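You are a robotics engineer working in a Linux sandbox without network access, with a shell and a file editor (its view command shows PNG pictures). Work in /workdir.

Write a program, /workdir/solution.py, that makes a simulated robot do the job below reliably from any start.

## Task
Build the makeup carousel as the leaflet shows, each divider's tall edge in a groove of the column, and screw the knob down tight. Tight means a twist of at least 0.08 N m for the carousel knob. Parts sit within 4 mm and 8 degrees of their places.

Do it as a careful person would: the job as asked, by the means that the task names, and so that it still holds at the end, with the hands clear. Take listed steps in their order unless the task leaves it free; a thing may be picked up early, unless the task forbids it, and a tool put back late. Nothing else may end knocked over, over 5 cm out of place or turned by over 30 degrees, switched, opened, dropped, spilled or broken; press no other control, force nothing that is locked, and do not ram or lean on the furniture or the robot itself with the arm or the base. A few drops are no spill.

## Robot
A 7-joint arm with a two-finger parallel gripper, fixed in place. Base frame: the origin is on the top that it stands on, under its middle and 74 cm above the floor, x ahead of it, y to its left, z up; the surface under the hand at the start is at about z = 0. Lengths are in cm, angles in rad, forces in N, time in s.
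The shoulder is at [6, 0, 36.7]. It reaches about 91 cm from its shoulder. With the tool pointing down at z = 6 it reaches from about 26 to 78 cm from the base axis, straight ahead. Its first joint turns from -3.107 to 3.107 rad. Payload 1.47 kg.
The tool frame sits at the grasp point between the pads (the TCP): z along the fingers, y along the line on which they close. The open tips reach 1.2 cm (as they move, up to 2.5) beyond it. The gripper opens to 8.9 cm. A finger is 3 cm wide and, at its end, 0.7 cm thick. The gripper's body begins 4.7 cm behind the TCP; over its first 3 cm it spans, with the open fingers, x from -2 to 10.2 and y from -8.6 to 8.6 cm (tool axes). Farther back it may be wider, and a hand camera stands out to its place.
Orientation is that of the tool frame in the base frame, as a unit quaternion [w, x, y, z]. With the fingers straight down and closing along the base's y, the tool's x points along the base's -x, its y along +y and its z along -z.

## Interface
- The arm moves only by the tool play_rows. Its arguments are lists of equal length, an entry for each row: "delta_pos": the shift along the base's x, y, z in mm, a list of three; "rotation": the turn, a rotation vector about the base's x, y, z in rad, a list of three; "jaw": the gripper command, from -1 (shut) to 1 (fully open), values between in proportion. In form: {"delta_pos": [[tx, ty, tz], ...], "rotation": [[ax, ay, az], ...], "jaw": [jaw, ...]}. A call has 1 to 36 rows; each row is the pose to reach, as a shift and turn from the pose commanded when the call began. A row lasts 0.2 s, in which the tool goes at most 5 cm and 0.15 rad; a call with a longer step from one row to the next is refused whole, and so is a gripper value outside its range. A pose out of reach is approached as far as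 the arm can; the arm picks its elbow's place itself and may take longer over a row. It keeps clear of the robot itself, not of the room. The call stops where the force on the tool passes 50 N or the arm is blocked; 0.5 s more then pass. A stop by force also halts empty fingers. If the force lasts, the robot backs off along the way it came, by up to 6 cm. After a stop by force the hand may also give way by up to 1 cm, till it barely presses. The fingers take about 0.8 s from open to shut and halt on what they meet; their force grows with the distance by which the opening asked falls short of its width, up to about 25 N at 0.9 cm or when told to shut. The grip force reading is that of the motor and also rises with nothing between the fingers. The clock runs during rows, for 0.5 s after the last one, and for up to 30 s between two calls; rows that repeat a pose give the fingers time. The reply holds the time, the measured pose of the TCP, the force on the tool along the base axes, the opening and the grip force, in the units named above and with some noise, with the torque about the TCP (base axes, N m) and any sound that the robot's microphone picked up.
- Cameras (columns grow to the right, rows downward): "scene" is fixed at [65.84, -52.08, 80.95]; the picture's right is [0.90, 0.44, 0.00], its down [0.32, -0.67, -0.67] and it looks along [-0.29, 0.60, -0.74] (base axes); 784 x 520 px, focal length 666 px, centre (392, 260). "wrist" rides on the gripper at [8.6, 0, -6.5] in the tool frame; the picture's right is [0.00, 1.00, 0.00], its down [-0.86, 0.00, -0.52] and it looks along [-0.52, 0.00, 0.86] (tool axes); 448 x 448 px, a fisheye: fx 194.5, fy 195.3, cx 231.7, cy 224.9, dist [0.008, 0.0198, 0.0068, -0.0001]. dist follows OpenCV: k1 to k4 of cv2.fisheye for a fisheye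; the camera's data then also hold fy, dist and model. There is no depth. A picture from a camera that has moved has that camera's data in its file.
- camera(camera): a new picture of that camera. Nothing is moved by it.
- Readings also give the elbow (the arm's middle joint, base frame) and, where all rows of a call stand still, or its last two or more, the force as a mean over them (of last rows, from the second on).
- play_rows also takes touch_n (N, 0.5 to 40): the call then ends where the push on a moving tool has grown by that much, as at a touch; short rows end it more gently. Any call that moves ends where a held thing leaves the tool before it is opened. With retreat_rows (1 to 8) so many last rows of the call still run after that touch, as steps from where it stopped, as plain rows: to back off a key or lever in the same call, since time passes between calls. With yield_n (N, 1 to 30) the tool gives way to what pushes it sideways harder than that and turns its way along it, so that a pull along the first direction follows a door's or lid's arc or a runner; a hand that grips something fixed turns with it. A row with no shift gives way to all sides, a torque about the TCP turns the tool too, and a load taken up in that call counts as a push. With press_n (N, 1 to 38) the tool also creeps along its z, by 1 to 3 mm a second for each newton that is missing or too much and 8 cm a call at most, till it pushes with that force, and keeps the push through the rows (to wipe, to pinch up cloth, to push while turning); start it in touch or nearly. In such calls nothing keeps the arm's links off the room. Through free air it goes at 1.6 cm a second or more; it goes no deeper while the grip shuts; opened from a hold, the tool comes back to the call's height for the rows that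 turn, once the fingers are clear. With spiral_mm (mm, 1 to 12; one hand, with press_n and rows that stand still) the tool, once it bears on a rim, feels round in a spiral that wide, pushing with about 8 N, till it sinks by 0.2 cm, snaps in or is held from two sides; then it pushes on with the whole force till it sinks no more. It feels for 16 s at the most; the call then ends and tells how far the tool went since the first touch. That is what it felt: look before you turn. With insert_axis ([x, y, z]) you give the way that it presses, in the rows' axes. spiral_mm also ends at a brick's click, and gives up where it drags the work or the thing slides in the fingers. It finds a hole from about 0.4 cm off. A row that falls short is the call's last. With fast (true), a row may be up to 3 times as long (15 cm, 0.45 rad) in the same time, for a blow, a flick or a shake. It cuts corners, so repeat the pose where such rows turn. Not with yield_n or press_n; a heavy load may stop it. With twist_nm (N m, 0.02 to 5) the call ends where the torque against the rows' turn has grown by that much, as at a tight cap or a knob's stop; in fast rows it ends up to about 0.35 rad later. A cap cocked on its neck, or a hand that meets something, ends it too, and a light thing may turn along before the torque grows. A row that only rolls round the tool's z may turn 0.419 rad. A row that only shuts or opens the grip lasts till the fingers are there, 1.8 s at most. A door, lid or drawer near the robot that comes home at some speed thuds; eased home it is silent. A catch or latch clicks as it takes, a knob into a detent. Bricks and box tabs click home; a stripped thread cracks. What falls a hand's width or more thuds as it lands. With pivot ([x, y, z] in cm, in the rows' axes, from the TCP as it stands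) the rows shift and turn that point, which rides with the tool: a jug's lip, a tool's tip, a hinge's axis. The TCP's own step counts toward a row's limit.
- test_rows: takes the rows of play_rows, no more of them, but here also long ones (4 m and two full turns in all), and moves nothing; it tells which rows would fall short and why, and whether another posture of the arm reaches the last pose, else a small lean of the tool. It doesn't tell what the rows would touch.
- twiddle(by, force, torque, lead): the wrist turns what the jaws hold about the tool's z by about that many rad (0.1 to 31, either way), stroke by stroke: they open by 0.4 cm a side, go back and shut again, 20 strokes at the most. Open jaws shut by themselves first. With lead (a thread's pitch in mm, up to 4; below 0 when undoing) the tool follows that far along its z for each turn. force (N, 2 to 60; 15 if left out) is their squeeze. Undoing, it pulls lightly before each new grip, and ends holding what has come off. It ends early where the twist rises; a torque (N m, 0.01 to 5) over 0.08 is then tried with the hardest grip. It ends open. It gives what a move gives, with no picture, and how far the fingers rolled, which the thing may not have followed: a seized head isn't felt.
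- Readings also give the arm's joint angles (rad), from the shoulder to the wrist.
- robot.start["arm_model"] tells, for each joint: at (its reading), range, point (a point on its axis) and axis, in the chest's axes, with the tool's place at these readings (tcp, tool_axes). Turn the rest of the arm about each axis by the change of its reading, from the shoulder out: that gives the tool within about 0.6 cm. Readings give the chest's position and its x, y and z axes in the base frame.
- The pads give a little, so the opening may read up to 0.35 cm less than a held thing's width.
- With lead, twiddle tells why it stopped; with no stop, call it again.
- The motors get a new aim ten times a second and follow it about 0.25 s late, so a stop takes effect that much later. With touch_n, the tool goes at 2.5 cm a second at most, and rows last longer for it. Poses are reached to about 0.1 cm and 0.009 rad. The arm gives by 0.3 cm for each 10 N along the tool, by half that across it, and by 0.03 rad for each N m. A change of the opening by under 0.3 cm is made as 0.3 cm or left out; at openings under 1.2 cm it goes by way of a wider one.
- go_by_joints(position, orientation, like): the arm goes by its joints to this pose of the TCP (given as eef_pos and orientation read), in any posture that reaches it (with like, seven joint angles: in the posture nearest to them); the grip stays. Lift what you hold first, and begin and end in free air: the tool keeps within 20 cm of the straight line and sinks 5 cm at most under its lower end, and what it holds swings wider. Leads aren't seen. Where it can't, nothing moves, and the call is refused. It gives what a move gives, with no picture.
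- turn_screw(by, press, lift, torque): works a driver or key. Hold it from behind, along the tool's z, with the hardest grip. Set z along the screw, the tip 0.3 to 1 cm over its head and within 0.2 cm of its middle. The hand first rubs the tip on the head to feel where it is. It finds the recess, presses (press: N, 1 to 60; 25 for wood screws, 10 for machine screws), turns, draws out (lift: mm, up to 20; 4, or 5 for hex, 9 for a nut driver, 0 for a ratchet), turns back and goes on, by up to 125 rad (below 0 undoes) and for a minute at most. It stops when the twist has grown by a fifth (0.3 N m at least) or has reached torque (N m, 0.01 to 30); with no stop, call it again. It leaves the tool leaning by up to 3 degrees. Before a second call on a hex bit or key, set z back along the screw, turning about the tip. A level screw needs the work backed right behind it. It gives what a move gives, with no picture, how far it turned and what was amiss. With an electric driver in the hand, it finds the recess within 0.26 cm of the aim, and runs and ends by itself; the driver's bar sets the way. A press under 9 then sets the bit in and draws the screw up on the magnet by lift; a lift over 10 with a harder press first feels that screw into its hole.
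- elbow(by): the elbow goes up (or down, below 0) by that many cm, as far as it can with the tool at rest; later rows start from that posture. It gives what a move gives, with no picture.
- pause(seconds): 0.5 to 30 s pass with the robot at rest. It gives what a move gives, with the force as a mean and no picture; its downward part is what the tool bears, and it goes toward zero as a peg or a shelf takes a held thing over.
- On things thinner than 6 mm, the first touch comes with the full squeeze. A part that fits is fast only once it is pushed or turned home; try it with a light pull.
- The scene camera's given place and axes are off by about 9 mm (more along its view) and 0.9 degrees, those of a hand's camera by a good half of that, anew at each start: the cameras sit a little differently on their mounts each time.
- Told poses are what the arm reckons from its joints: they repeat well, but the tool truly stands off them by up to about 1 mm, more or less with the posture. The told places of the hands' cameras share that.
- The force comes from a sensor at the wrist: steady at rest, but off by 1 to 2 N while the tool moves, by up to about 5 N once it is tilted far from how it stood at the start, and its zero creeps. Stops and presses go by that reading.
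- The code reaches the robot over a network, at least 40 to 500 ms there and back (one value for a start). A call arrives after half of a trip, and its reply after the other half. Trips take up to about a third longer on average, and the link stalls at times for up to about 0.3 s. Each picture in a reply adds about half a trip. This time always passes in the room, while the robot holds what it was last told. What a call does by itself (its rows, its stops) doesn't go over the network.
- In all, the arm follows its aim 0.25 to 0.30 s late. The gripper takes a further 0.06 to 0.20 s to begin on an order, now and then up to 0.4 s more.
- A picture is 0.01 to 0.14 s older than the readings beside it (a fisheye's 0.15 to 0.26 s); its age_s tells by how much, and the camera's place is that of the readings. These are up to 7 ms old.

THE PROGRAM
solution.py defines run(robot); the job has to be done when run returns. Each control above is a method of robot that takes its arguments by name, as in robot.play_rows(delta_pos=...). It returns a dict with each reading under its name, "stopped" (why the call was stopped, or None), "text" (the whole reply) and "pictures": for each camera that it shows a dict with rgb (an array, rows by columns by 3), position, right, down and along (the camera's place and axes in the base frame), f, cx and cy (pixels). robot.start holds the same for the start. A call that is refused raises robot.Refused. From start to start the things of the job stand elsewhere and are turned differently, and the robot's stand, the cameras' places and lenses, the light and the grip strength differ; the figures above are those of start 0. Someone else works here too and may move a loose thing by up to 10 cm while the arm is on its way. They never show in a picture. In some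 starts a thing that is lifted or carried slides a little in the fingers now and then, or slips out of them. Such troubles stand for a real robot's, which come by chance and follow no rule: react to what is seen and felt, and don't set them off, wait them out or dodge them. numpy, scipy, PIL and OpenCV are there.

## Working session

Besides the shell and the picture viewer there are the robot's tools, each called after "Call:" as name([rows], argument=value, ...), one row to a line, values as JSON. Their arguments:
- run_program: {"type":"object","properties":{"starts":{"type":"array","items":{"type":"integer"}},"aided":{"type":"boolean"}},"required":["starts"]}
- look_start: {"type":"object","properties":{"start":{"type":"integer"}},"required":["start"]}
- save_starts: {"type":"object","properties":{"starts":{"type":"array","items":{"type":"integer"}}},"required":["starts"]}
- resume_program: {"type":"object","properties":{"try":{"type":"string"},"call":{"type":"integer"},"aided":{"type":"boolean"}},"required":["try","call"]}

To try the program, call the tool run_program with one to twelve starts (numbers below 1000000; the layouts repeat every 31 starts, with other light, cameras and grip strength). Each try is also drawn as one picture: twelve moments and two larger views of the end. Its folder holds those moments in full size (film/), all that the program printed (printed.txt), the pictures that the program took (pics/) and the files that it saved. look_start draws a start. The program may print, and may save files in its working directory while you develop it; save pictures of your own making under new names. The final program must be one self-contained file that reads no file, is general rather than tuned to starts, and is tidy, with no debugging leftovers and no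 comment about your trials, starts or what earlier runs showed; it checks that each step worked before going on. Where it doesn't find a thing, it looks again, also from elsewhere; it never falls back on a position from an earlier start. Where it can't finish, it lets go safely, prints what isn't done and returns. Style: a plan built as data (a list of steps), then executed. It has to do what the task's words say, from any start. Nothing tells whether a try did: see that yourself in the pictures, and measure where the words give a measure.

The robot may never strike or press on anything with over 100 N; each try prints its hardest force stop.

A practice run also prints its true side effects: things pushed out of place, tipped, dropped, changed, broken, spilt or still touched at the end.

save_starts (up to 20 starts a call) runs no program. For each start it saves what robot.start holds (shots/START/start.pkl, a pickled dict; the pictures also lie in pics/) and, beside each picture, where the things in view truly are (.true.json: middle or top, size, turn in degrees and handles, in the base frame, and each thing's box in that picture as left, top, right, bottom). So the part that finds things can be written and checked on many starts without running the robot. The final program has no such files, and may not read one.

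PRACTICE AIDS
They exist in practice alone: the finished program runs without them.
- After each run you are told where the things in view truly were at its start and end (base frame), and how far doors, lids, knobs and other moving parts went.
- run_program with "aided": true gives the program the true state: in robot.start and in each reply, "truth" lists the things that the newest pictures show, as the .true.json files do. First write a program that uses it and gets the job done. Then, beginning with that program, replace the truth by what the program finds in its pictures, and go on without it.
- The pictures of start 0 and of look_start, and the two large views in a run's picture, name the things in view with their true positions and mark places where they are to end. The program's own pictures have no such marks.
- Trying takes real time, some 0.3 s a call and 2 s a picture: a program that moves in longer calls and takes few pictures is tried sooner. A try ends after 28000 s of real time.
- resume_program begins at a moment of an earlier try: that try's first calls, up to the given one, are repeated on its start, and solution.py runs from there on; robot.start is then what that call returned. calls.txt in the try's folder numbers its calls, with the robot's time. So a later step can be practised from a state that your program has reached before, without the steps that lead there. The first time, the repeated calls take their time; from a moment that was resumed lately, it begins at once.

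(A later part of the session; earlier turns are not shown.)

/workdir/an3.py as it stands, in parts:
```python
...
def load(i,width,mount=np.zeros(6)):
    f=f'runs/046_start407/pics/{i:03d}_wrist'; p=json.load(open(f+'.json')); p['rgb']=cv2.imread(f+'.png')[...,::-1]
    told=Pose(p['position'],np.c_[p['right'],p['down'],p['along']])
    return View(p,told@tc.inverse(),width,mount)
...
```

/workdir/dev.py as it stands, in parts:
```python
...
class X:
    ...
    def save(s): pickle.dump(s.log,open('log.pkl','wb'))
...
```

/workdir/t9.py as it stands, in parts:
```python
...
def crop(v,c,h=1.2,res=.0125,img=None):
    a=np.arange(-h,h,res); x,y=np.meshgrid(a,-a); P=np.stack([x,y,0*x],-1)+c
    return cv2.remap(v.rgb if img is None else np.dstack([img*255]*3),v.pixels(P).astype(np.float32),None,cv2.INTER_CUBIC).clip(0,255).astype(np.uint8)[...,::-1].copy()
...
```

Call:
run_program(starts=[501,503,506,508,511,514,517,519,522,524,526,529], aided=false)

```text
start 501: the program ran to its end; ended at 678 s after 283 calls; force stops 0; side effects: none; picture: runs/050_start501/film.png
truly, at the start (base frame, cm): carousel foot middle [33.7, -32.6, 7.1], turned -128.0 degrees; large carousel dish middle [27.9, -6.0, 1.4], turned 126.0 degrees; grooved column middle [50.4, -3.6, 5.0], turned 68.0 degrees; carousel divider middle [16.5, -39.8, 5.4], turned 164.0 degrees; carousel divider middle [15.2, -44.6, 5.4], turned 164.0 degrees; carousel divider middle [13.8, -49.4, 5.4], turned 164.0 degrees; small carousel dish middle [42.6, -57.1, 1.2], turned 10.0 degrees; carousel knob middle [46.5, -18.0, 1.7], turned 84.0 degrees; leaflet middle [64.1, -35.0, 13.3], turned -89.0 degrees
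truly, at the end (base frame, cm): large carousel dish middle [33.7, -32.6, 3.2], turned 88.0 degrees; carousel divider middle [31.7, -28.0, 7.0], turned 114.0 degrees; carousel divider middle [30.8, -36.7, 7.0], turned -125.0 degrees; carousel divider middle [38.7, -33.0, 7.0], turned -5.0 degrees; small carousel dish middle [33.8, -32.6, 13.4], turned 25.0 degrees; carousel knob middle [33.7, -32.6, 14.7], turned 101.0 degrees; slotted block middle [15.2, -44.6, 1.1], turned -106.0 degrees; leaflet middle [64.1, -35.0, 13.3], turned -89.0 degrees
The carousel is built and its knob is tight.

start 503: the program ran to its end; ended at 858 s after 359 calls; force stops 0; side effects: none; picture: runs/050_start503/film.png
truly, at the start (base frame, cm): carousel foot middle [31.3, -19.5, 7.1], turned -158.0 degrees; large carousel dish middle [38.5, 10.4, 1.4], turned 129.0 degrees; grooved column middle [33.9, 29.3, 5.0], turned -139.0 degrees; carousel divider middle [48.1, -5.3, 5.4], turned -149.0 degrees; carousel divider middle [50.7, -9.6, 5.4], turned -149.0 degrees; carousel divider middle [53.3, -13.9, 5.4], turned -149.0 degrees; small carousel dish middle [75.6, -8.8, 1.2], turned 150.0 degrees; carousel knob middle [57.2, -27.6, 1.7], turned -72.0 degrees; slotted block middle [50.7, -9.6, 1.1], turned -59.0 degrees
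truly, at the end (base frame, cm): large carousel dish middle [31.3, -19.6, 3.2], turned 106.0 degrees; carousel divider middle [29.3, -24.2, 7.0], turned -113.0 degrees; carousel divider middle [36.2, -18.8, 7.0], turned 9.0 degrees; small carousel dish middle [31.2, -19.5, 13.4], turned 103.0 degrees; carousel knob middle [31.3, -19.5, 14.7], turned -81.0 degrees; slotted block middle [50.6, -9.5, 1.1], turned -58.0 degrees
put the small dish over the rod: it slipped out of the fingers
The carousel is built and its knob is tight.

start 506: the program ran to its end; ended at 660 s after 291 calls; force stops 0; side effects: none; picture: runs/050_start506/film.png
truly, at the start (base frame, cm): carousel foot middle [33.6, -25.9, 7.1], turned 40.0 degrees; large carousel dish middle [43.1, -2.3, 1.4], turned -131.0 degrees; grooved column middle [57.7, -8.8, 5.0], turned 31.0 degrees; carousel divider middle [55.5, -20.6, 5.4], turned -159.0 degrees; carousel divider middle [57.3, -25.3, 5.4], turned -159.0 degrees; carousel divider middle [59.1, -30.0, 5.4], turned -159.0 degrees; small carousel dish middle [75.4, -18.1, 1.2], turned 45.0 degrees; carousel knob middle [64.9, -40.4, 1.7], turned 150.0 degrees; leaflet middle [71.9, 11.8, 13.3], turned -44.0 degrees
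truly, at the end (base frame, cm): large carousel dish middle [33.5, -26.0, 3.2], turned -162.0 degrees; carousel divider middle [31.1, -30.3, 7.0], turned -118.0 degrees; carousel divider middle [38.5, -26.0, 7.0], turned 0.0 degrees; small carousel dish middle [33.6, -25.9, 13.4], turned 16.0 degrees; carousel knob middle [33.6, -25.9, 14.7], turned 155.0 degrees; slotted block middle [57.2, -25.1, 1.1], turned -70.0 degrees
The carousel is built and its knob is tight.

start 508: the program ran to its end; ended at 837 s after 355 calls; force stops 0; side effects: none; picture: runs/050_start508/film.png
truly, at the start (base frame, cm): carousel foot middle [40.3, 2.4, 7.1], turned 140.0 degrees; large carousel dish middle [24.6, 24.4, 1.4], turned 164.0 degrees; grooved column middle [49.8, 10.6, 5.0], turned 7.0 degrees; carousel divider middle [42.5, -15.6, 5.4], turned -106.0 degrees; carousel divider middle [47.4, -17.0, 5.4], turned -106.0 degrees; carousel divider middle [52.2, -18.3, 5.4], turned -106.0 degrees; small carousel dish middle [58.4, -6.5, 1.2], turned -146.0 degrees; carousel knob middle [43.7, 18.6, 1.7], turned -107.0 degrees; slotted block middle [47.4, -17.0, 1.1], turned -16.0 degrees
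truly, at the end (base frame, cm): large carousel dish middle [35.5, 6.8, 3.2], turned 156.0 degrees; carousel divider middle [31.1, 4.4, 7.0], turned -151.0 degrees; carousel divider middle [39.7, 4.0, 7.0], turned -34.0 degrees; small carousel dish middle [35.5, 6.7, 13.4], turned -116.0 degrees; carousel knob middle [35.6, 6.8, 14.7], turned -62.0 degrees; slotted block middle [47.4, -17.0, 1.1], turned -15.0 degrees; leaflet middle [55.9, 28.5, 13.3], turned -44.0 degrees
The carousel is built and its knob is tight.

start 511: the program ran to its end; ended at 689 s after 294 calls; force stops 0; side effects: none; picture: runs/050_start511/film.png
truly, at the start (base frame, cm): carousel foot middle [50.5, 4.3, 7.1], turned 161.0 degrees; large carousel dish middle [26.4, 14.9, 1.4], turned 121.0 degrees; grooved column middle [46.8, 21.7, 5.0], turned -57.0 degrees; carousel divider middle [54.8, -19.9, 5.4], turned -124.0 degrees; carousel divider middle [59.0, -22.7, 5.4], turned -124.0 degrees; carousel divider middle [63.2, -25.4, 5.4], turned -124.0 degrees; small carousel dish middle [69.9, -6.5, 1.2], turned -133.0 degrees; carousel knob middle [35.7, -21.8, 1.7], turned 173.0 degrees; slotted block middle [59.0, -22.7, 1.1], turned -34.0 degrees; leaflet middle [63.0, 29.0, 13.3], turned -44.0 degrees
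truly, at the end (base frame, cm): large carousel dish middle [50.5, 4.3, 3.2], turned 107.0 degrees; grooved column middle [50.5, 4.2, 7.2], turned -42.0 degrees; carousel divider middle [45.6, 5.3, 7.0], turned 167.0 degrees; carousel divider middle [52.0, -0.6, 7.0], turned -73.0 degrees; carousel divider middle [53.9, 8.0, 7.0], turned 48.0 degrees; small carousel dish middle [50.5, 4.2, 13.4], turned -122.0 degrees; carousel knob middle [50.5, 4.3, 14.7], turned -139.0 degrees; leaflet middle [63.0, 29.0, 13.3], turned -44.0 degrees; slotted block middle [59.0, -22.7, 1.1], turned -33.0 degrees
The carousel is built and its knob is tight.

start 514: the program ran to its end; ended at 705 s after 289 calls; force stops 0; side effects: none; picture: runs/050_start514/film.png
truly, at the start (base frame, cm): carousel foot middle [54.5, 1.3, 7.1], turned 42.0 degrees; large carousel dish middle [28.8, 5.9, 1.4], turned 145.0 degrees; grooved column middle [41.6, 29.5, 5.0], turned -101.0 degrees; carousel divider middle [47.3, -12.0, 5.4], turned -137.0 degrees; carousel divider middle [50.7, -15.7, 5.4], turned -137.0 degrees; carousel divider middle [54.1, -19.3, 5.4], turned -137.0 degrees; small carousel dish middle [73.1, -15.2, 1.2], turned -92.0 degrees; carousel knob middle [37.1, -12.9, 1.7], turned 27.0 degrees; leaflet middle [74.7, 18.4, 13.3], turned -46.0 degrees; slotted block middle [50.7, -15.7, 1.1], turned -47.0 degrees
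truly, at the end (base frame, cm): large carousel dish middle [54.5, 1.3, 3.2], turned -157.0 degrees; carousel divider middle [49.7, -0.2, 7.0], turned -161.0 degrees; carousel divider middle [58.1, -2.1, 7.0], turned -45.0 degrees; small carousel dish middle [54.5, 1.4, 13.4], turned -87.0 degrees; carousel knob middle [54.5, 1.3, 14.7], turned 46.0 degrees; slotted block middle [50.7, -15.7, 1.1], turned -48.0 degrees; leaflet middle [74.7, 18.4, 13.3], turned -46.0 degrees
The carousel is built and its knob is tight.

start 517: the program ran to its end; ended at 817 s after 383 calls; force stops 0; side effects: none; picture: runs/050_start517/film.png
truly, at the start (base frame, cm): carousel foot middle [52.6, -17.3, 7.1], turned 74.0 degrees; large carousel dish middle [28.3, -10.7, 1.4], turned 156.0 degrees; grooved column middle [43.0, 11.5, 5.0], turned -143.0 degrees; carousel divider middle [72.5, -7.9, 5.4], turned -111.0 degrees; carousel divider middle [77.2, -9.7, 5.4], turned -111.0 degrees; carousel divider middle [81.8, -11.5, 5.4], turned -111.0 degrees; small carousel dish middle [77.2, 6.2, 1.2], turned -62.0 degrees; carousel knob middle [57.9, 7.3, 1.7], turned -45.0 degrees
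truly, at the end (base frame, cm): large carousel dish middle [52.6, -17.4, 3.2], turned 164.0 degrees; carousel divider middle [52.2, -22.3, 7.0], turned -95.0 degrees; carousel divider middle [57.0, -15.1, 7.0], turned 26.0 degrees; small carousel dish middle [52.6, -17.3, 13.4], turned -91.0 degrees; carousel knob middle [52.6, -17.3, 14.7], turned -90.0 degrees; slotted block middle [73.3, -8.3, 1.1], turned -21.0 degrees
put the first divider in a groove: the divider was no longer where it had been
The carousel is built and its knob is tight.

start 519: the program ran to its end; ended at 790 s after 343 calls; force stops 0; side effects: none; picture: runs/050_start519/film.png
truly, at the start (base frame, cm): carousel foot middle [56.2, 1.6, 7.1], turned 50.0 degrees; large carousel dish middle [37.2, 14.3, 1.4], turned 135.0 degrees; grooved column middle [44.3, 34.5, 5.0], turned -111.0 degrees; carousel divider middle [55.7, -23.6, 5.4], turned -114.0 degrees; carousel divider middle [60.2, -25.6, 5.4], turned -114.0 degrees; carousel divider middle [64.8, -27.7, 5.4], turned -114.0 degrees; small carousel dish middle [39.7, -9.5, 1.2], turned -32.0 degrees; carousel knob middle [47.3, 24.1, 1.7], turned 42.0 degrees; slotted block middle [60.2, -25.6, 1.1], turned -24.0 degrees
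truly, at the end (base frame, cm): large carousel dish middle [56.3, 1.6, 3.2], turned 124.0 degrees; carousel divider middle [51.2, 1.2, 7.0], turned -177.0 degrees; carousel divider middle [59.1, -2.6, 7.0], turned -56.0 degrees; small carousel dish middle [56.3, 1.5, 13.4], turned -17.0 degrees; carousel knob middle [56.3, 1.6, 14.7], turned 159.0 degrees; leaflet middle [72.5, 21.2, 13.3], turned -45.0 degrees; slotted block middle [60.2, -25.7, 1.1], turned -24.0 degrees
The carousel is built and its knob is tight.

start 522: the program ran to its end; ended at 874 s after 356 calls; force stops 0; side effects: none; picture: runs/050_start522/film.png
truly, at the start (base frame, cm): carousel foot middle [50.6, -2.5, 7.1], turned 123.0 degrees; large carousel dish middle [30.9, 10.7, 1.4], turned 135.0 degrees; grooved column middle [57.1, 10.9, 5.0], turned 155.0 degrees; carousel divider middle [50.5, -24.9, 5.4], turned -109.0 degrees; carousel divider middle [55.3, -26.6, 5.4], turned -109.0 degrees; carousel divider middle [60.0, -28.2, 5.4], turned -109.0 degrees; small carousel dish middle [72.9, -18.3, 1.2], turned 93.0 degrees; carousel knob middle [40.2, -19.2, 1.7], turned 92.0 degrees; slotted block middle [55.3, -26.6, 1.1], turned -19.0 degrees
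truly, at the end (base frame, cm): large carousel dish middle [50.5, -2.5, 3.2], turned 162.0 degrees; carousel divider middle [45.8, -0.3, 7.0], turned 154.0 degrees; carousel divider middle [50.7, -7.6, 7.0], turned -86.0 degrees; carousel divider middle [54.6, 0.6, 7.0], turned 37.0 degrees; small carousel dish middle [50.4, -2.5, 13.4], turned 110.0 degrees; carousel knob middle [50.4, -2.5, 14.7], turned 122.0 degrees; slotted block middle [55.2, -26.6, 1.1], turned -19.0 degrees; leaflet middle [74.2, 15.9, 13.3], turned -49.0 degrees
put the small dish over the rod: it slipped out of the fingers
The carousel is built and its knob is tight.

start 524: the program ran to its end; ended at 702 s after 312 calls; force stops 0; side effects: none; picture: runs/050_start524/film.png
truly, at the start (base frame, cm): carousel foot middle [27.6, 53.2, 7.1], turned 70.0 degrees; large carousel dish middle [21.6, 75.9, 1.4], turned 90.0 degrees; grooved column middle [42.2, 61.0, 5.0], turned 12.0 degrees; carousel divider middle [22.6, 36.6, 5.4], turned -166.0 degrees; carousel divider middle [23.8, 31.8, 5.4], turned -166.0 degrees; carousel divider middle [25.0, 26.9, 5.4], turned -166.0 degrees; small carousel dish middle [40.8, 20.9, 1.2], turned -167.0 degrees; carousel knob middle [12.6, 61.7, 1.7], turned -33.0 degrees; slotted block middle [23.8, 31.8, 1.1], turned -76.0 degrees
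truly, at the end (base frame, cm): large carousel dish middle [33.5, 49.0, 3.2], turned 126.0 degrees; carousel divider middle [32.2, 53.8, 7.0], turned 106.0 degrees; carousel divider middle [29.8, 45.5, 7.0], turned -136.0 degrees; small carousel dish middle [33.5, 48.9, 13.4], turned -128.0 degrees; carousel knob middle [33.5, 48.9, 14.7], turned -52.0 degrees; slotted block middle [23.8, 31.8, 1.1], turned -76.0 degrees; leaflet middle [61.5, 53.2, 13.3], turned -90.0 degrees
The carousel is built and its knob is tight.

start 526: the program ran to its end; ended at 919 s after 319 calls; force stops 0; side effects: none; picture: runs/050_start526/film.png
truly, at the start (base frame, cm): carousel foot middle [37.7, 8.0, 7.1], turned 160.0 degrees; large carousel dish middle [15.8, 21.8, 1.4], turned 134.0 degrees; grooved column middle [33.7, 39.3, 5.0], turned 57.0 degrees; carousel divider middle [35.9, -18.1, 5.4], turned -141.0 degrees; carousel divider middle [39.1, -22.0, 5.4], turned -141.0 degrees; carousel divider middle [42.2, -25.9, 5.4], turned -141.0 degrees; small carousel dish middle [56.3, -9.6, 1.2], turned 66.0 degrees; carousel knob middle [45.8, 19.4, 1.7], turned -81.0 degrees; slotted block middle [39.1, -22.0, 1.1], turned -51.0 degrees; leaflet middle [58.6, 27.5, 13.3], turned -45.0 degrees
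truly, at the end (base frame, cm): large carousel dish middle [37.7, 8.0, 3.2], turned 61.0 degrees; grooved column middle [37.6, 8.0, 7.2], turned -120.0 degrees; carousel divider middle [33.3, 5.3, 7.0], turned -147.0 degrees; carousel divider middle [41.9, 5.5, 7.0], turned -30.0 degrees; small carousel dish middle [37.7, 8.0, 13.4], turned 81.0 degrees; carousel knob middle [37.7, 8.0, 14.7], turned -84.0 degrees; slotted block middle [39.1, -22.0, 1.1], turned -51.0 degrees; leaflet middle [58.6, 27.5, 13.3], turned -45.0 degrees
The carousel is built and its knob is tight.

start 529: the program ran to its end; ended at 787 s after 315 calls; force stops 0; side effects: none; picture: runs/050_start529/film.png
truly, at the start (base frame, cm): carousel foot middle [42.7, 12.7, 7.1], turned 121.0 degrees; large carousel dish middle [23.7, 23.2, 1.4], turned 137.0 degrees; grooved column middle [32.5, 36.6, 5.0], turned 35.0 degrees; carousel divider middle [36.3, -7.1, 5.4], turned -156.0 degrees; carousel divider middle [38.3, -11.7, 5.4], turned -156.0 degrees; carousel divider middle [40.3, -16.3, 5.4], turned -156.0 degrees; small carousel dish middle [57.4, -1.4, 1.2], turned 42.0 degrees; carousel knob middle [25.4, 5.0, 1.7], turned -131.0 degrees; leaflet middle [59.4, 32.7, 13.3], turned -45.0 degrees; slotted block middle [38.3, -11.7, 1.1], turned -66.0 degrees
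truly, at the end (base frame, cm): large carousel dish middle [50.6, 14.4, 3.2], turned 63.0 degrees; carousel divider middle [53.0, 9.9, 7.0], turned -61.0 degrees; carousel divider middle [53.0, 18.6, 7.0], turned 60.0 degrees; small carousel dish middle [50.6, 14.3, 13.4], turned 64.0 degrees; carousel knob middle [50.6, 14.3, 14.7], turned -123.0 degrees; leaflet middle [59.4, 32.7, 13.3], turned -45.0 degrees; slotted block middle [38.3, -11.7, 1.1], turned -66.0 degrees
The carousel is built and its knob is tight.
```

```bash
cd /workdir && cat > mend.py <<'E'
import glob,sys
from PIL import Image,ImageDraw
runs=sorted(glob.glob(f'runs/{sys.argv[1]}_*'))
W=400
M=Image.new('RGB',(4*W,((len(runs)+3)//4)*W))
for i,r in enumerate(runs):
    p=sorted(glob.glob(r+'/pics/*_wrist.png'))[-1]
    im=Image.open(p).convert('RGB').crop((142,30,322,210)).resize((W,W),Image.LANCZOS)
    ImageDraw.Draw(im).text((4,4),r[-3:],fill=(255,0,0))
    M.paste(im,((i%4)*W,(i//4)*W))
M.save('tmp/o.png')
E
python mend.py 050; ls runs/050_start508; for s in 501 503 506 508 511 514 517 519 522 524 526 529; do echo $s; grep -i "twiddle" runs/050_start$s/calls.txt | tail -2 | cut -c1-260; done
```

```text
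calls.txt
film
film.png
pics
printed.txt
solution.py
501
273 637.8 s twiddle
274 662.5 s twiddle
503
349 812.8 s twiddle
350 845.8 s twiddle
506
281 617.2 s twiddle
282 650.2 s twiddle
508
343 793.2 s twiddle
344 817.8 s twiddle
511
284 645.5 s twiddle
285 678.5 s twiddle
514
279 664.0 s twiddle
280 688.7 s twiddle
517
334 695.5 s twiddle
335 719.6 s twiddle
519
333 750.1 s twiddle
334 775.0 s twiddle
522
346 831.7 s twiddle
347 856.3 s twiddle
524
302 663.7 s twiddle
303 688.1 s twiddle
526
309 871.0 s twiddle
310 905.0 s twiddle
529
305 741.0 s twiddle
306 774.6 s twiddle
```

View /workdir/tmp/o.png

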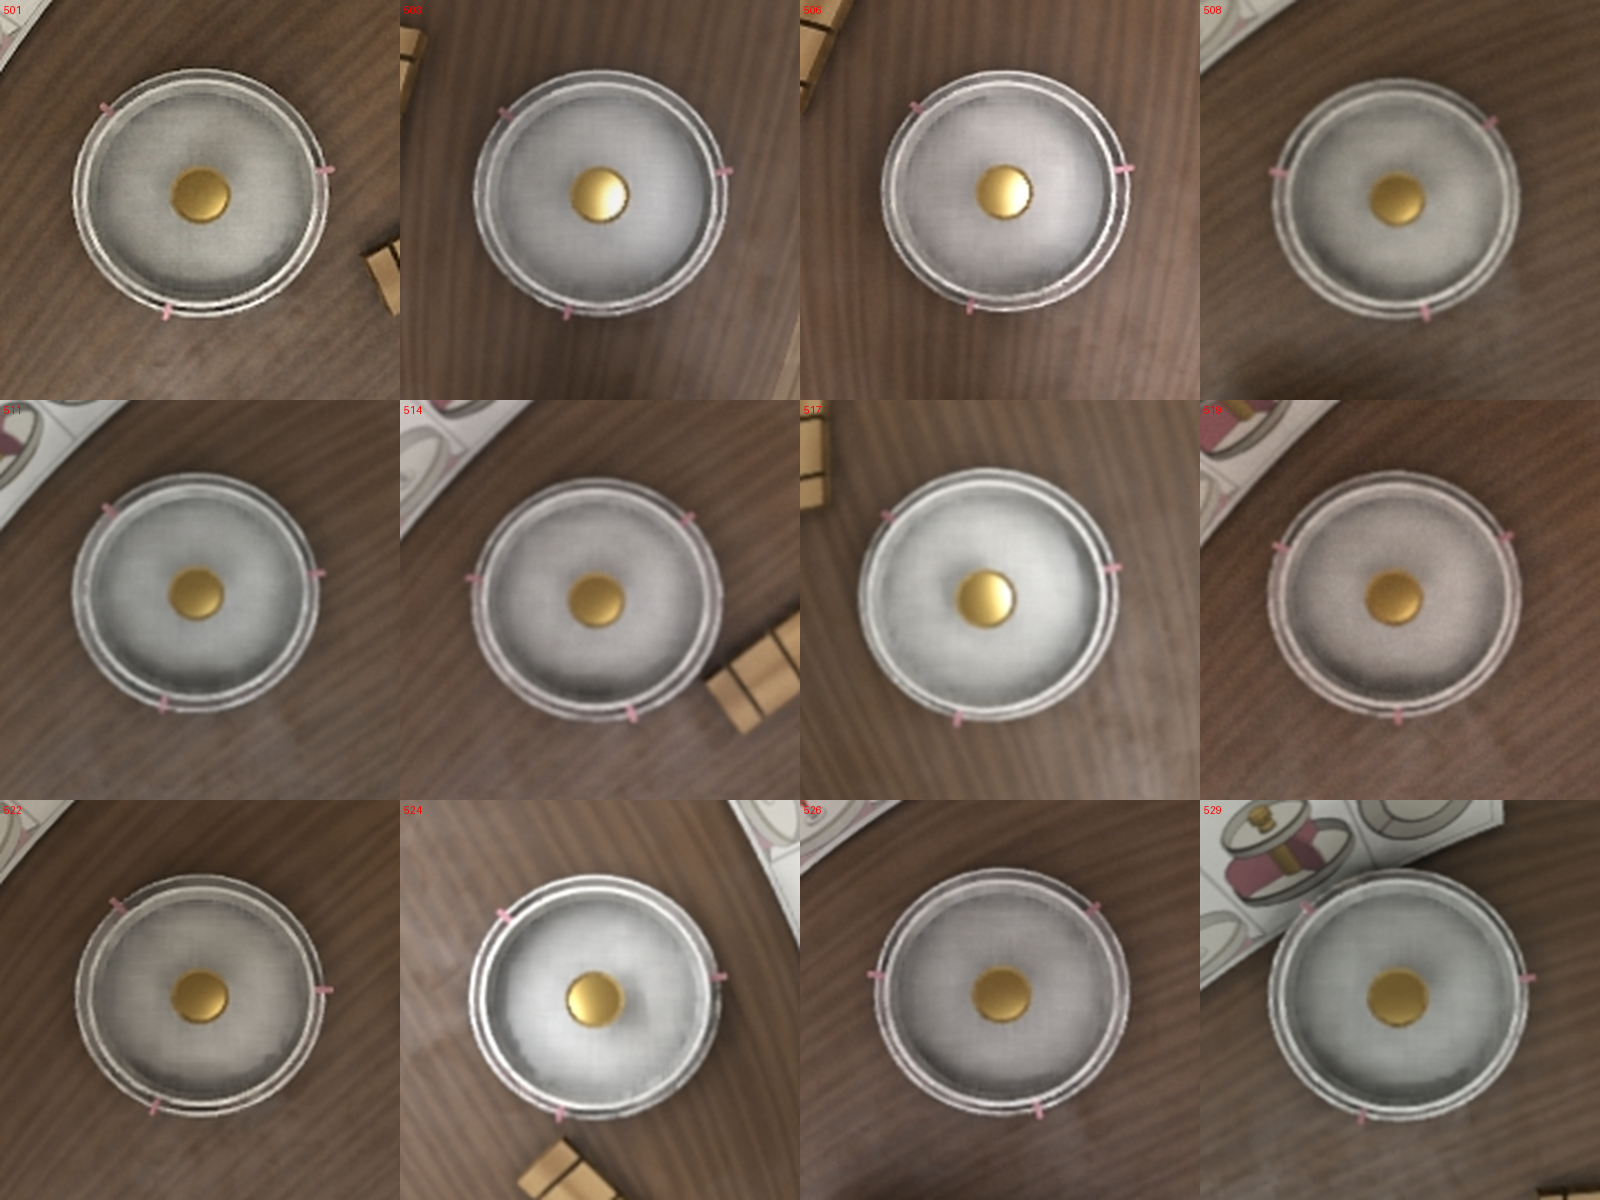

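View /workdir/runs/050_start529/film.png

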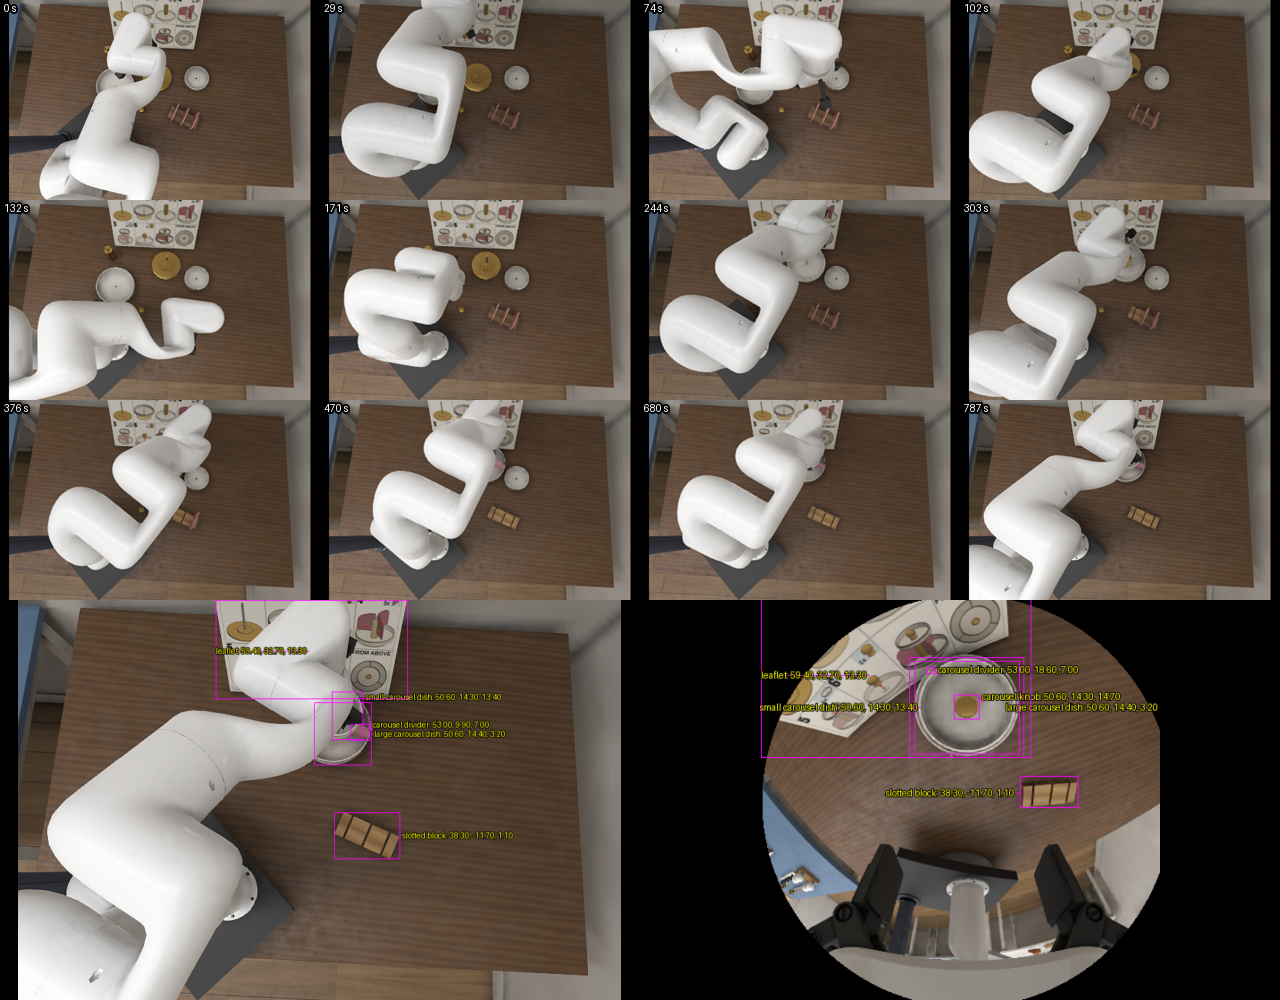

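View /workdir/runs/050_start517/film.png

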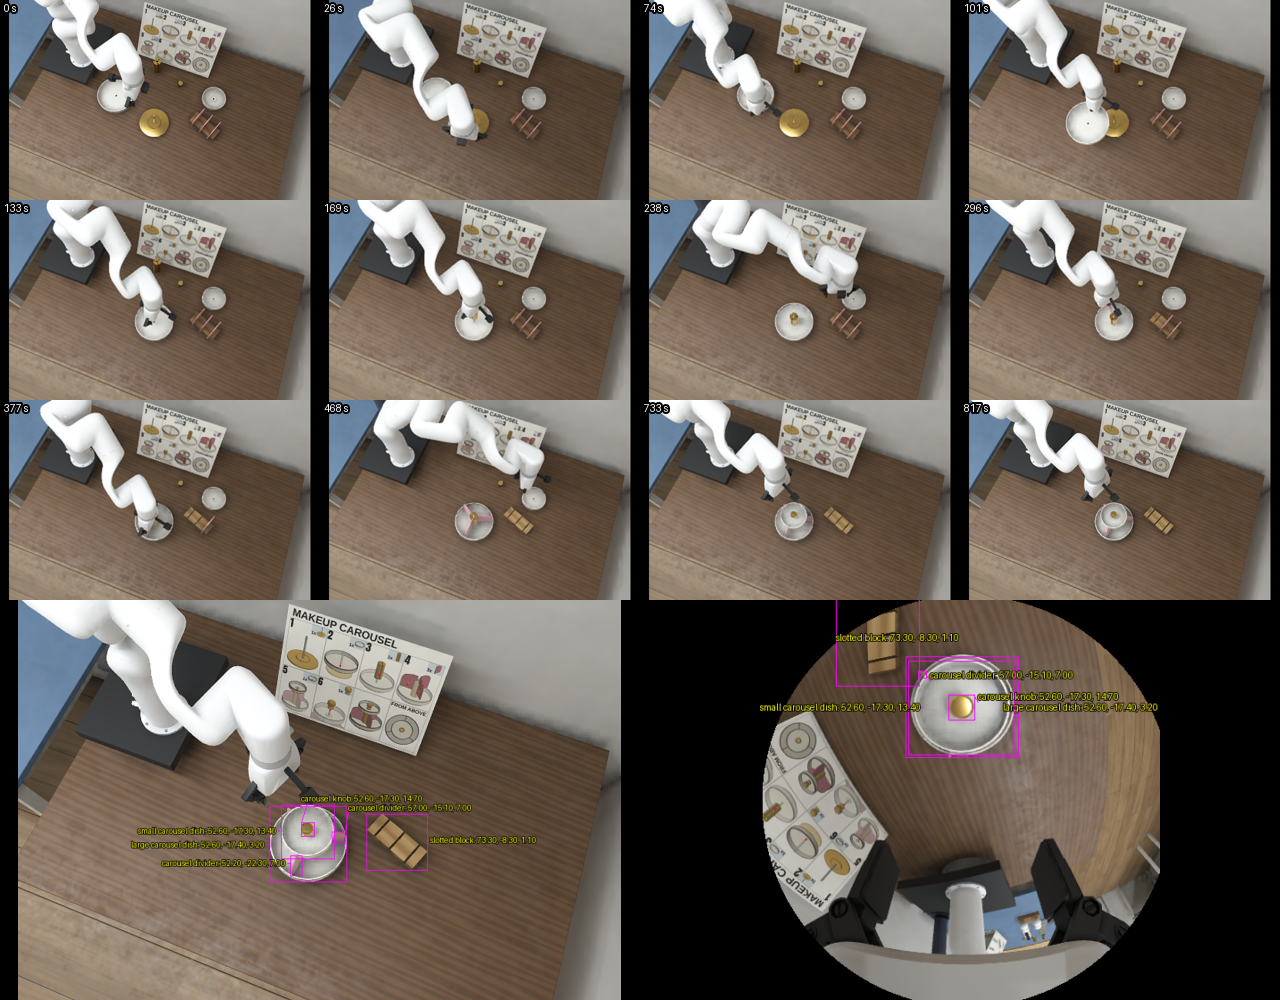

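```bash
cd /workdir && for s in 508 524 529 517 526; do echo "== $s"; ls runs/050_start$s/pics | grep png | wc -l; ls runs/050_start$s/pics | grep scene.png | tr '\n' ' '; done; echo; awk '{d=$2-p; if (d>12) print $0, d; p=$2}' runs/050_start526/calls.txt; cat mp.py
```

```text
== 508
63
000_scene.png == 524
59
000_scene.png == 529
59
000_scene.png == 517
74
000_scene.png == 526
53
000_scene.png 
308 808.5 s twiddle 64.7
309 871.0 s twiddle 62.5
310 905.0 s twiddle 34
import cv2,numpy as np,glob,sys
run,a,b,cols,size,out=sys.argv[1],*map(int,sys.argv[2:6]),sys.argv[6]
fs=[f for f in sorted(glob.glob(f'runs/{run}/pics/*_wrist.png')) if a<=int(f.split('/')[-1][:3])<=b]
ims=[]
for f in fs:
    im=cv2.resize(cv2.imread(f),(size,size),interpolation=cv2.INTER_AREA); cv2.putText(im,f.split('/')[-1][:3],(5,25),0,0.8,(0,255,0),2); ims.append(im)
while len(ims)%cols: ims.append(ims[0]*0)
cv2.imwrite(out,np.vstack([np.hstack(ims[i:i+cols]) for i in range(0,len(ims),cols)])); print(len(fs))
```

```bash
cd /workdir && sed -n '330,384p' runs/050_start517/calls.txt | tr '\n' ';'; echo; ls runs/050_start517/pics | grep png | tail -20 | tr '\n' ' '; python mp.py 050_start517 60 100 5 320 tmp/o.png; grep -n "def inspect\|def final\|def check\|^PLAN" -A0 solution.py; sed -n '/^PLAN/,$p' solution.py
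```

```text
330 569.0 s play_rows;331 571.0 s play_rows;332 572.0 s play_rows;333 635.2 s twiddle;334 695.5 s twiddle;335 719.6 s twiddle;336 720.5 s play_rows;337 722.5 s play_rows;338 723.9 s play_rows;339 725.1 s play_rows;340 725.8 s play_rows;341 725.9 s camera;342 733.4 s play_rows;343 734.2 s play_rows;344 734.2 s camera;345 740.7 s play_rows;346 741.5 s play_rows;347 741.6 s camera;348 747.6 s play_rows;349 748.4 s play_rows;350 748.5 s camera;351 754.6 s play_rows;352 755.3 s play_rows;353 755.4 s camera;354 757.7 s play_rows;355 758.5 s play_rows;356 758.5 s camera;357 764.6 s play_rows;358 765.4 s play_rows;359 765.4 s camera;360 771.5 s play_rows;361 772.3 s play_rows;362 772.4 s camera;363 775.5 s play_rows;364 776.2 s play_rows;365 776.3 s camera;366 782.5 s play_rows;367 783.2 s play_rows;368 783.3 s camera;369 789.4 s play_rows;370 790.2 s play_rows;371 790.2 s camera;372 794.6 s play_rows;373 795.4 s play_rows;374 795.4 s camera;375 801.5 s play_rows;376 802.3 s play_rows;377 802.3 s camera;378 808.4 s play_rows;379 809.2 s play_rows;380 809.2 s camera;381 816.5 s play_rows;382 817.3 s play_rows;383 817.3 s camera;
342_wrist.png 348_wrist.png 351_wrist.png 369_wrist.png 372_wrist.png 386_wrist.png 390_wrist.png 393_wrist.png 396_wrist.png 399_wrist.png 402_wrist.png 405_wrist.png 409_wrist.png 412_wrist.png 415_wrist.png 418_wrist.png 421_wrist.png 424_wrist.png 427_wrist.png 431_wrist.png 5
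1465:    def check_grip(self):
--
1903:PLAN = [
PLAN = [
    ("put the large dish over the rod", Builder.begin_with, LARGE_DISH),
    ("put the column over the rod", Builder.thread_on, COLUMN),
    ("put the first divider in a groove", Builder.slot_in, DIVIDER),
    ("put the second divider in a groove", Builder.slot_in, DIVIDER),
    ("put the third divider in a groove", Builder.slot_in, DIVIDER),
    ("put the small dish over the rod", Builder.thread_on, SMALL_DISH),
    ("set the knob on the rod", Builder.thread_on, KNOB),
    ("screw the knob down tight", Builder.screw_down, KNOB),
    ("take the hand clear", Builder.stand_back, KNOB),
]


def run(robot):
    builder = Builder(robot)
    steps = list(PLAN)
    try:
        builder.get_bearings()
        while steps:
            builder.carry_out(*steps[0])
            steps.pop(0)
    except Exception as trouble:
        builder.give_up()
        print(f"Stopping because {trouble}. Not done: {'; '.join(title for title, _, _ in steps)}.")
    else:
        print("The carousel is built and its knob is tight.")
```

```bash
cd /workdir && for s in 508 524 529; do python mp.py 050_start$s 0 17 9 210 tmp/m$s.png; done; python -c "
import cv2,numpy as np
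cv2.imwrite('tmp/o2.png',np.vstack([cv2.imread(f'tmp/m{s}.png') for s in (508,524,529)]))"; python - <<'E'
import json,glob
for s in (508,524,529):
    print(s)
    for f in sorted(glob.glob(f'/workdir/runs/050_start{s}/pics/*_wrist.json'))[:18]:
        j=json.load(open(f)); print('  ',f.split('/')[-1][:3],[round(x,1) for x in j['position']])
E
```

```text
4
4
4
508
   000 [28.0, -23.7, 37.5]
   007 [32.9, -12.8, 46.4]
   011 [52.5, -3.1, 46.4]
   015 [34.3, 9.1, 46.4]
   019 [42.8, -2.2, 36.4]
   022 [38.4, 4.5, 27.5]
   026 [40.2, 2.1, 24.9]
   033 [40.2, 3.1, 24.9]
   037 [41.0, 2.5, 24.9]
   041 [32.9, -12.9, 46.4]
   045 [52.6, -3.1, 46.4]
   049 [34.3, 9.0, 46.4]
   053 [41.6, 3.2, 36.4]
   056 [36.2, 9.0, 27.5]
   060 [38.5, 7.1, 24.9]
   067 [38.5, 8.0, 24.9]
   071 [39.3, 7.6, 24.9]
   075 [37.9, -24.9, 32.4]
524
   000 [36.0, 12.2, 37.4]
   007 [17.1, 43.4, 46.5]
   011 [35.7, 55.2, 46.3]
   015 [36.4, 33.2, 46.4]
   019 [24.3, 57.2, 36.4]
   022 [29.2, 50.8, 27.4]
   026 [27.7, 53.5, 24.9]
   030 [27.3, 53.2, 24.9]
   034 [27.7, 53.1, 24.9]
   038 [17.0, 43.4, 46.4]
   042 [35.7, 55.1, 46.4]
   046 [36.4, 33.2, 46.4]
   050 [30.9, 53.2, 36.3]
   053 [34.9, 46.4, 27.3]
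   057 [33.5, 49.2, 24.9]
   061 [33.2, 49.0, 24.9]
   065 [33.6, 48.9, 24.9]
   069 [11.1, 31.4, 32.4]
529
   000 [28.1, 13.6, 35.7]
   007 [31.9, 14.2, 46.5]
   011 [52.2, 5.9, 46.5]
   015 [34.9, -7.5, 46.4]
   019 [44.2, 17.7, 36.5]
   023 [42.6, 9.9, 27.5]
   026 [42.7, 12.4, 25.0]
   030 [43.0, 12.8, 25.0]
   034 [42.5, 12.9, 25.0]
   038 [32.0, 14.2, 46.4]
   042 [52.2, 5.9, 46.4]
   046 [34.9, -7.5, 46.5]
   053 [51.7, 19.7, 36.4]
   057 [50.1, 11.9, 27.4]
   060 [50.7, 14.2, 24.9]
   064 [50.8, 14.6, 24.9]
   068 [50.5, 14.5, 25.0]
   072 [36.1, 0.6, 32.4]
```

View /workdir/tmp/o.png

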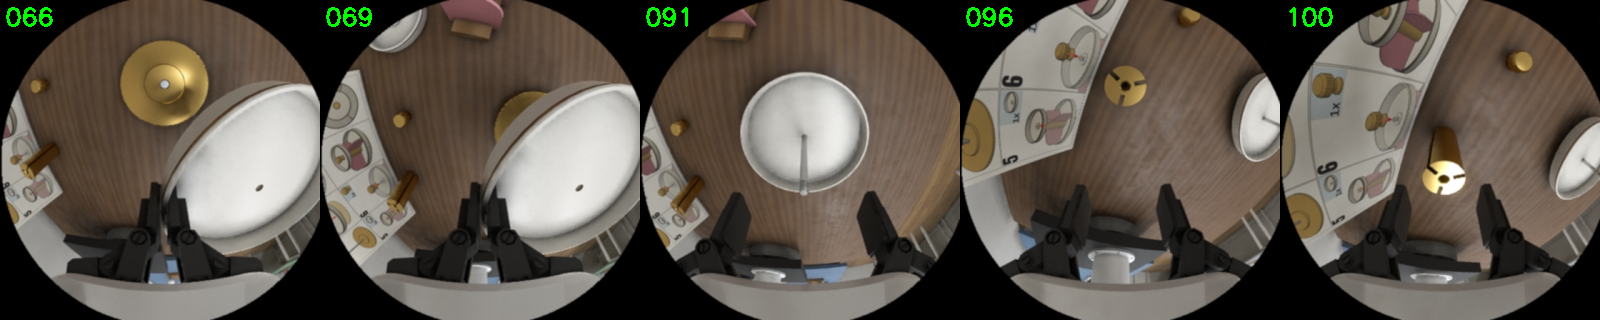

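View /workdir/tmp/o2.png

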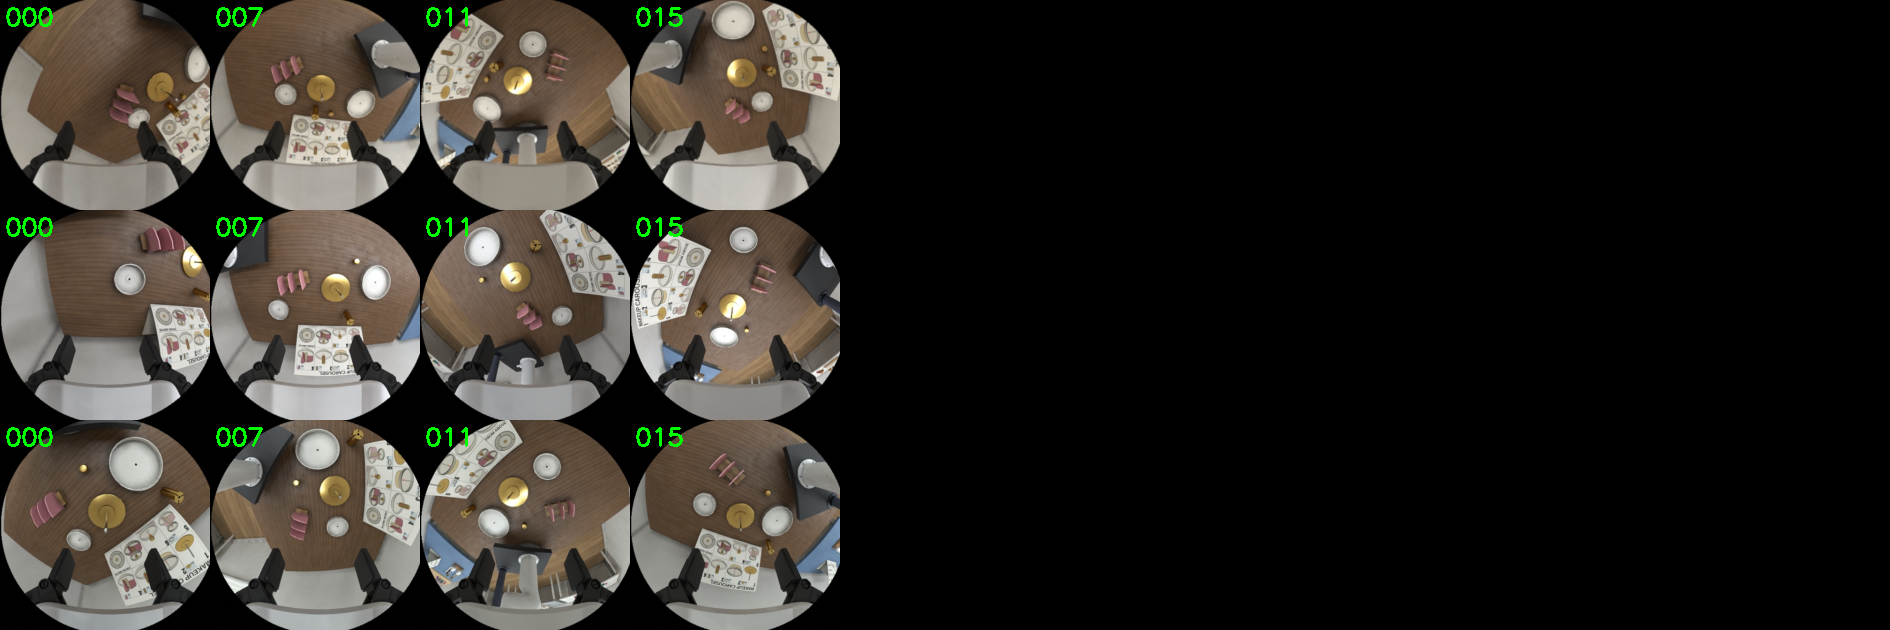

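```bash
cd /workdir && python mp.py 050_start517 372 440 5 360 tmp/o.png; for s in 508 524 529; do python mp.py 050_start$s 19 41 6 300 tmp/m$s.png; done; python -c "
import cv2,numpy as np
cv2.imwrite('tmp/o2.png',np.vstack([cv2.imread(f'tmp/m{s}.png')[:300] for s in (508,524,529)]))"; grep -n "def stand_back" -A32 solution.py; grep -n "def see_carousel" -A48 solution.py
```

```text
16
6
6
6
1803:    def stand_back(self, part):
1804-        """Takes the hand well clear, and looks whether the part on top of the carousel is still there."""
1805-        view = self.look_at_carousel(pointing_down(bearing(self.room.foot.p)), 32)
1806-        if likeness([view], part, self.room.foot.at_height(KNOB_TIGHT)) < 0.2:
1807-            raise Trouble(f"the {part.name} is not to be seen on the carousel")
1808-
1809-    # -- making room
1810-
1811-    def space_for_dish(self, foot):
1812-        rims = np.vstack([circle(radius, height)[0] for radius in (8.3, LARGE_DISH.radius) for height in (2, 4.6, 9)])
1813-        return self.room.clearance(foot(rims), [FOOT] + [thing for thing in self.room.loose if thing.part is LARGE_DISH])
1814-
1815-    def shift_foot(self):
1816-        """Takes the foot by its rod and sets it just far enough aside for the large dish to go down round it."""
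1817-        arm, room = self.arm, self.room
1818-
1819-        def score(shift):
1820-            halfway, end = (self.space_for_dish(room.foot.shifted(share * shift)) for share in (0.5, 1))
1821-            return min(end, 3) + 10 * min(halfway + 1.5, 0) - 0.25 * flat(shift)
1822-
1823-        shift = max((far * heading(angle) for far in range(2, 13) for angle in ALL_ROUND), key=score)
1824-        hand = hand_points(3) + [0, 0, -10.5]
1825-        axes = max((pointing_down(bearing(room.foot.p) + twist) for twist in (0, 1, -1, 2, -2)),
1826-                   key=lambda axes: min(room.clearance(Pose(room.foot.p, axes)(hand), [FOOT]), 3))
1827-        arm.open_to(3)
1828-        self.look_at_carousel(axes)
1829-        self.travel(Pose(room.foot.p + 10.5 * UP, axes))
1830-        arm.open_to(0)
1831-        with contextlib.suppress(Slipped):
1832-            if abs(arm.width - ROD_WIDTH) < 0.25:
1833-                arm.move(arm.aim.shifted(0.6 * UP), 0.3)
1834-                arm.feel(shift, 5)
1835-                arm.feel(-UP, 3, 0.1)
1580:    def see_carousel(self, view):
1581-        """Updates the carousel's place from the disc that looks widest from above; tells whether it is there."""
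1582-        room = self.room
1583-        disc = max((thing for thing in room.carousel() if thing.part.radius > 5),
1584-                   key=lambda thing: thing.part.radius / (view.camera.p[2] - thing.corners[:, 2].max()))
1585-        view = view.without([view.tool(self.held.corners)] if self.held else [])
1586-        pose = fit_outline([view], disc.part, disc.pose)
1587-        pose, share = fit_rim(view, disc.part, pose, FLOATING[:3] if room.built else SLIDING)
1588-        if share < 0.55 or likeness([view], disc.part, pose) < 0.2 or abs(pose.p[2] - disc.pose.p[2]) > 0.7:
1589-            return False
1590-        room.foot = Pose(pose.p * [1, 1, 0])
1591-        if self.built(COLUMN) and not self.built(SMALL_DISH):
1592-            column = self.built(COLUMN)[0]
1593-            pose, share = fit_column(view, room.foot @ column.pose)
1594-            if share < 0.6:
1595-                return False
1596-            room.foot = Pose(pose.p * [1, 1, 0])
1597-            spin = Pose.upright(0, 0, 0, pose.yaw - column.pose.yaw)
1598-            for thing in room.built:
1599-                thing.pose = spin @ thing.pose
1600-        return True
1601-
1602-    def find_carousel(self):
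1603-        """Looks for the carousel anew, by its widest disc."""
1604-        room = self.room
1605-        disc = room.carousel()[min(len(room.built), 1)]
1606-        for station in [room.foot.p, *self.stations()]:
1607-            views = self.survey(station, 36)
1608-            views = [view.without([view.tool(self.held.corners)] if self.held else []) for view in views]
1609-            for pose in self.spot(views, disc.part, 30, disc.pose.p[2]):
1610-                room.foot = Pose(pose.p * [1, 1, 0])
1611-                return
1612-        raise Trouble("the carousel was not found")
1613-
1614-    def look_at_carousel(self, axes, height=SIGHT_HEIGHT):
1615-        """A view from straight over the rod, after which the carousel's place is known exactly."""
1616-        for _ in range(3):
1617-            view = self.look_from(self.sight_pose(self.room.foot.p, axes, height))
1618-            before = self.room.foot.p
1619-            if not self.see_carousel(view):
1620-                self.find_carousel()
1621-            elif flat(self.room.foot.p - before) < 0.5:
1622-                return view
1623-        raise Trouble("the carousel does not look as it should")
1624-
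1625-    def see_held(self, view):
1626-        """Updates the place of the held round part in the hand."""
1627-        self.check_grip()
1628-        part, held = self.held.part, self.held.pose
```

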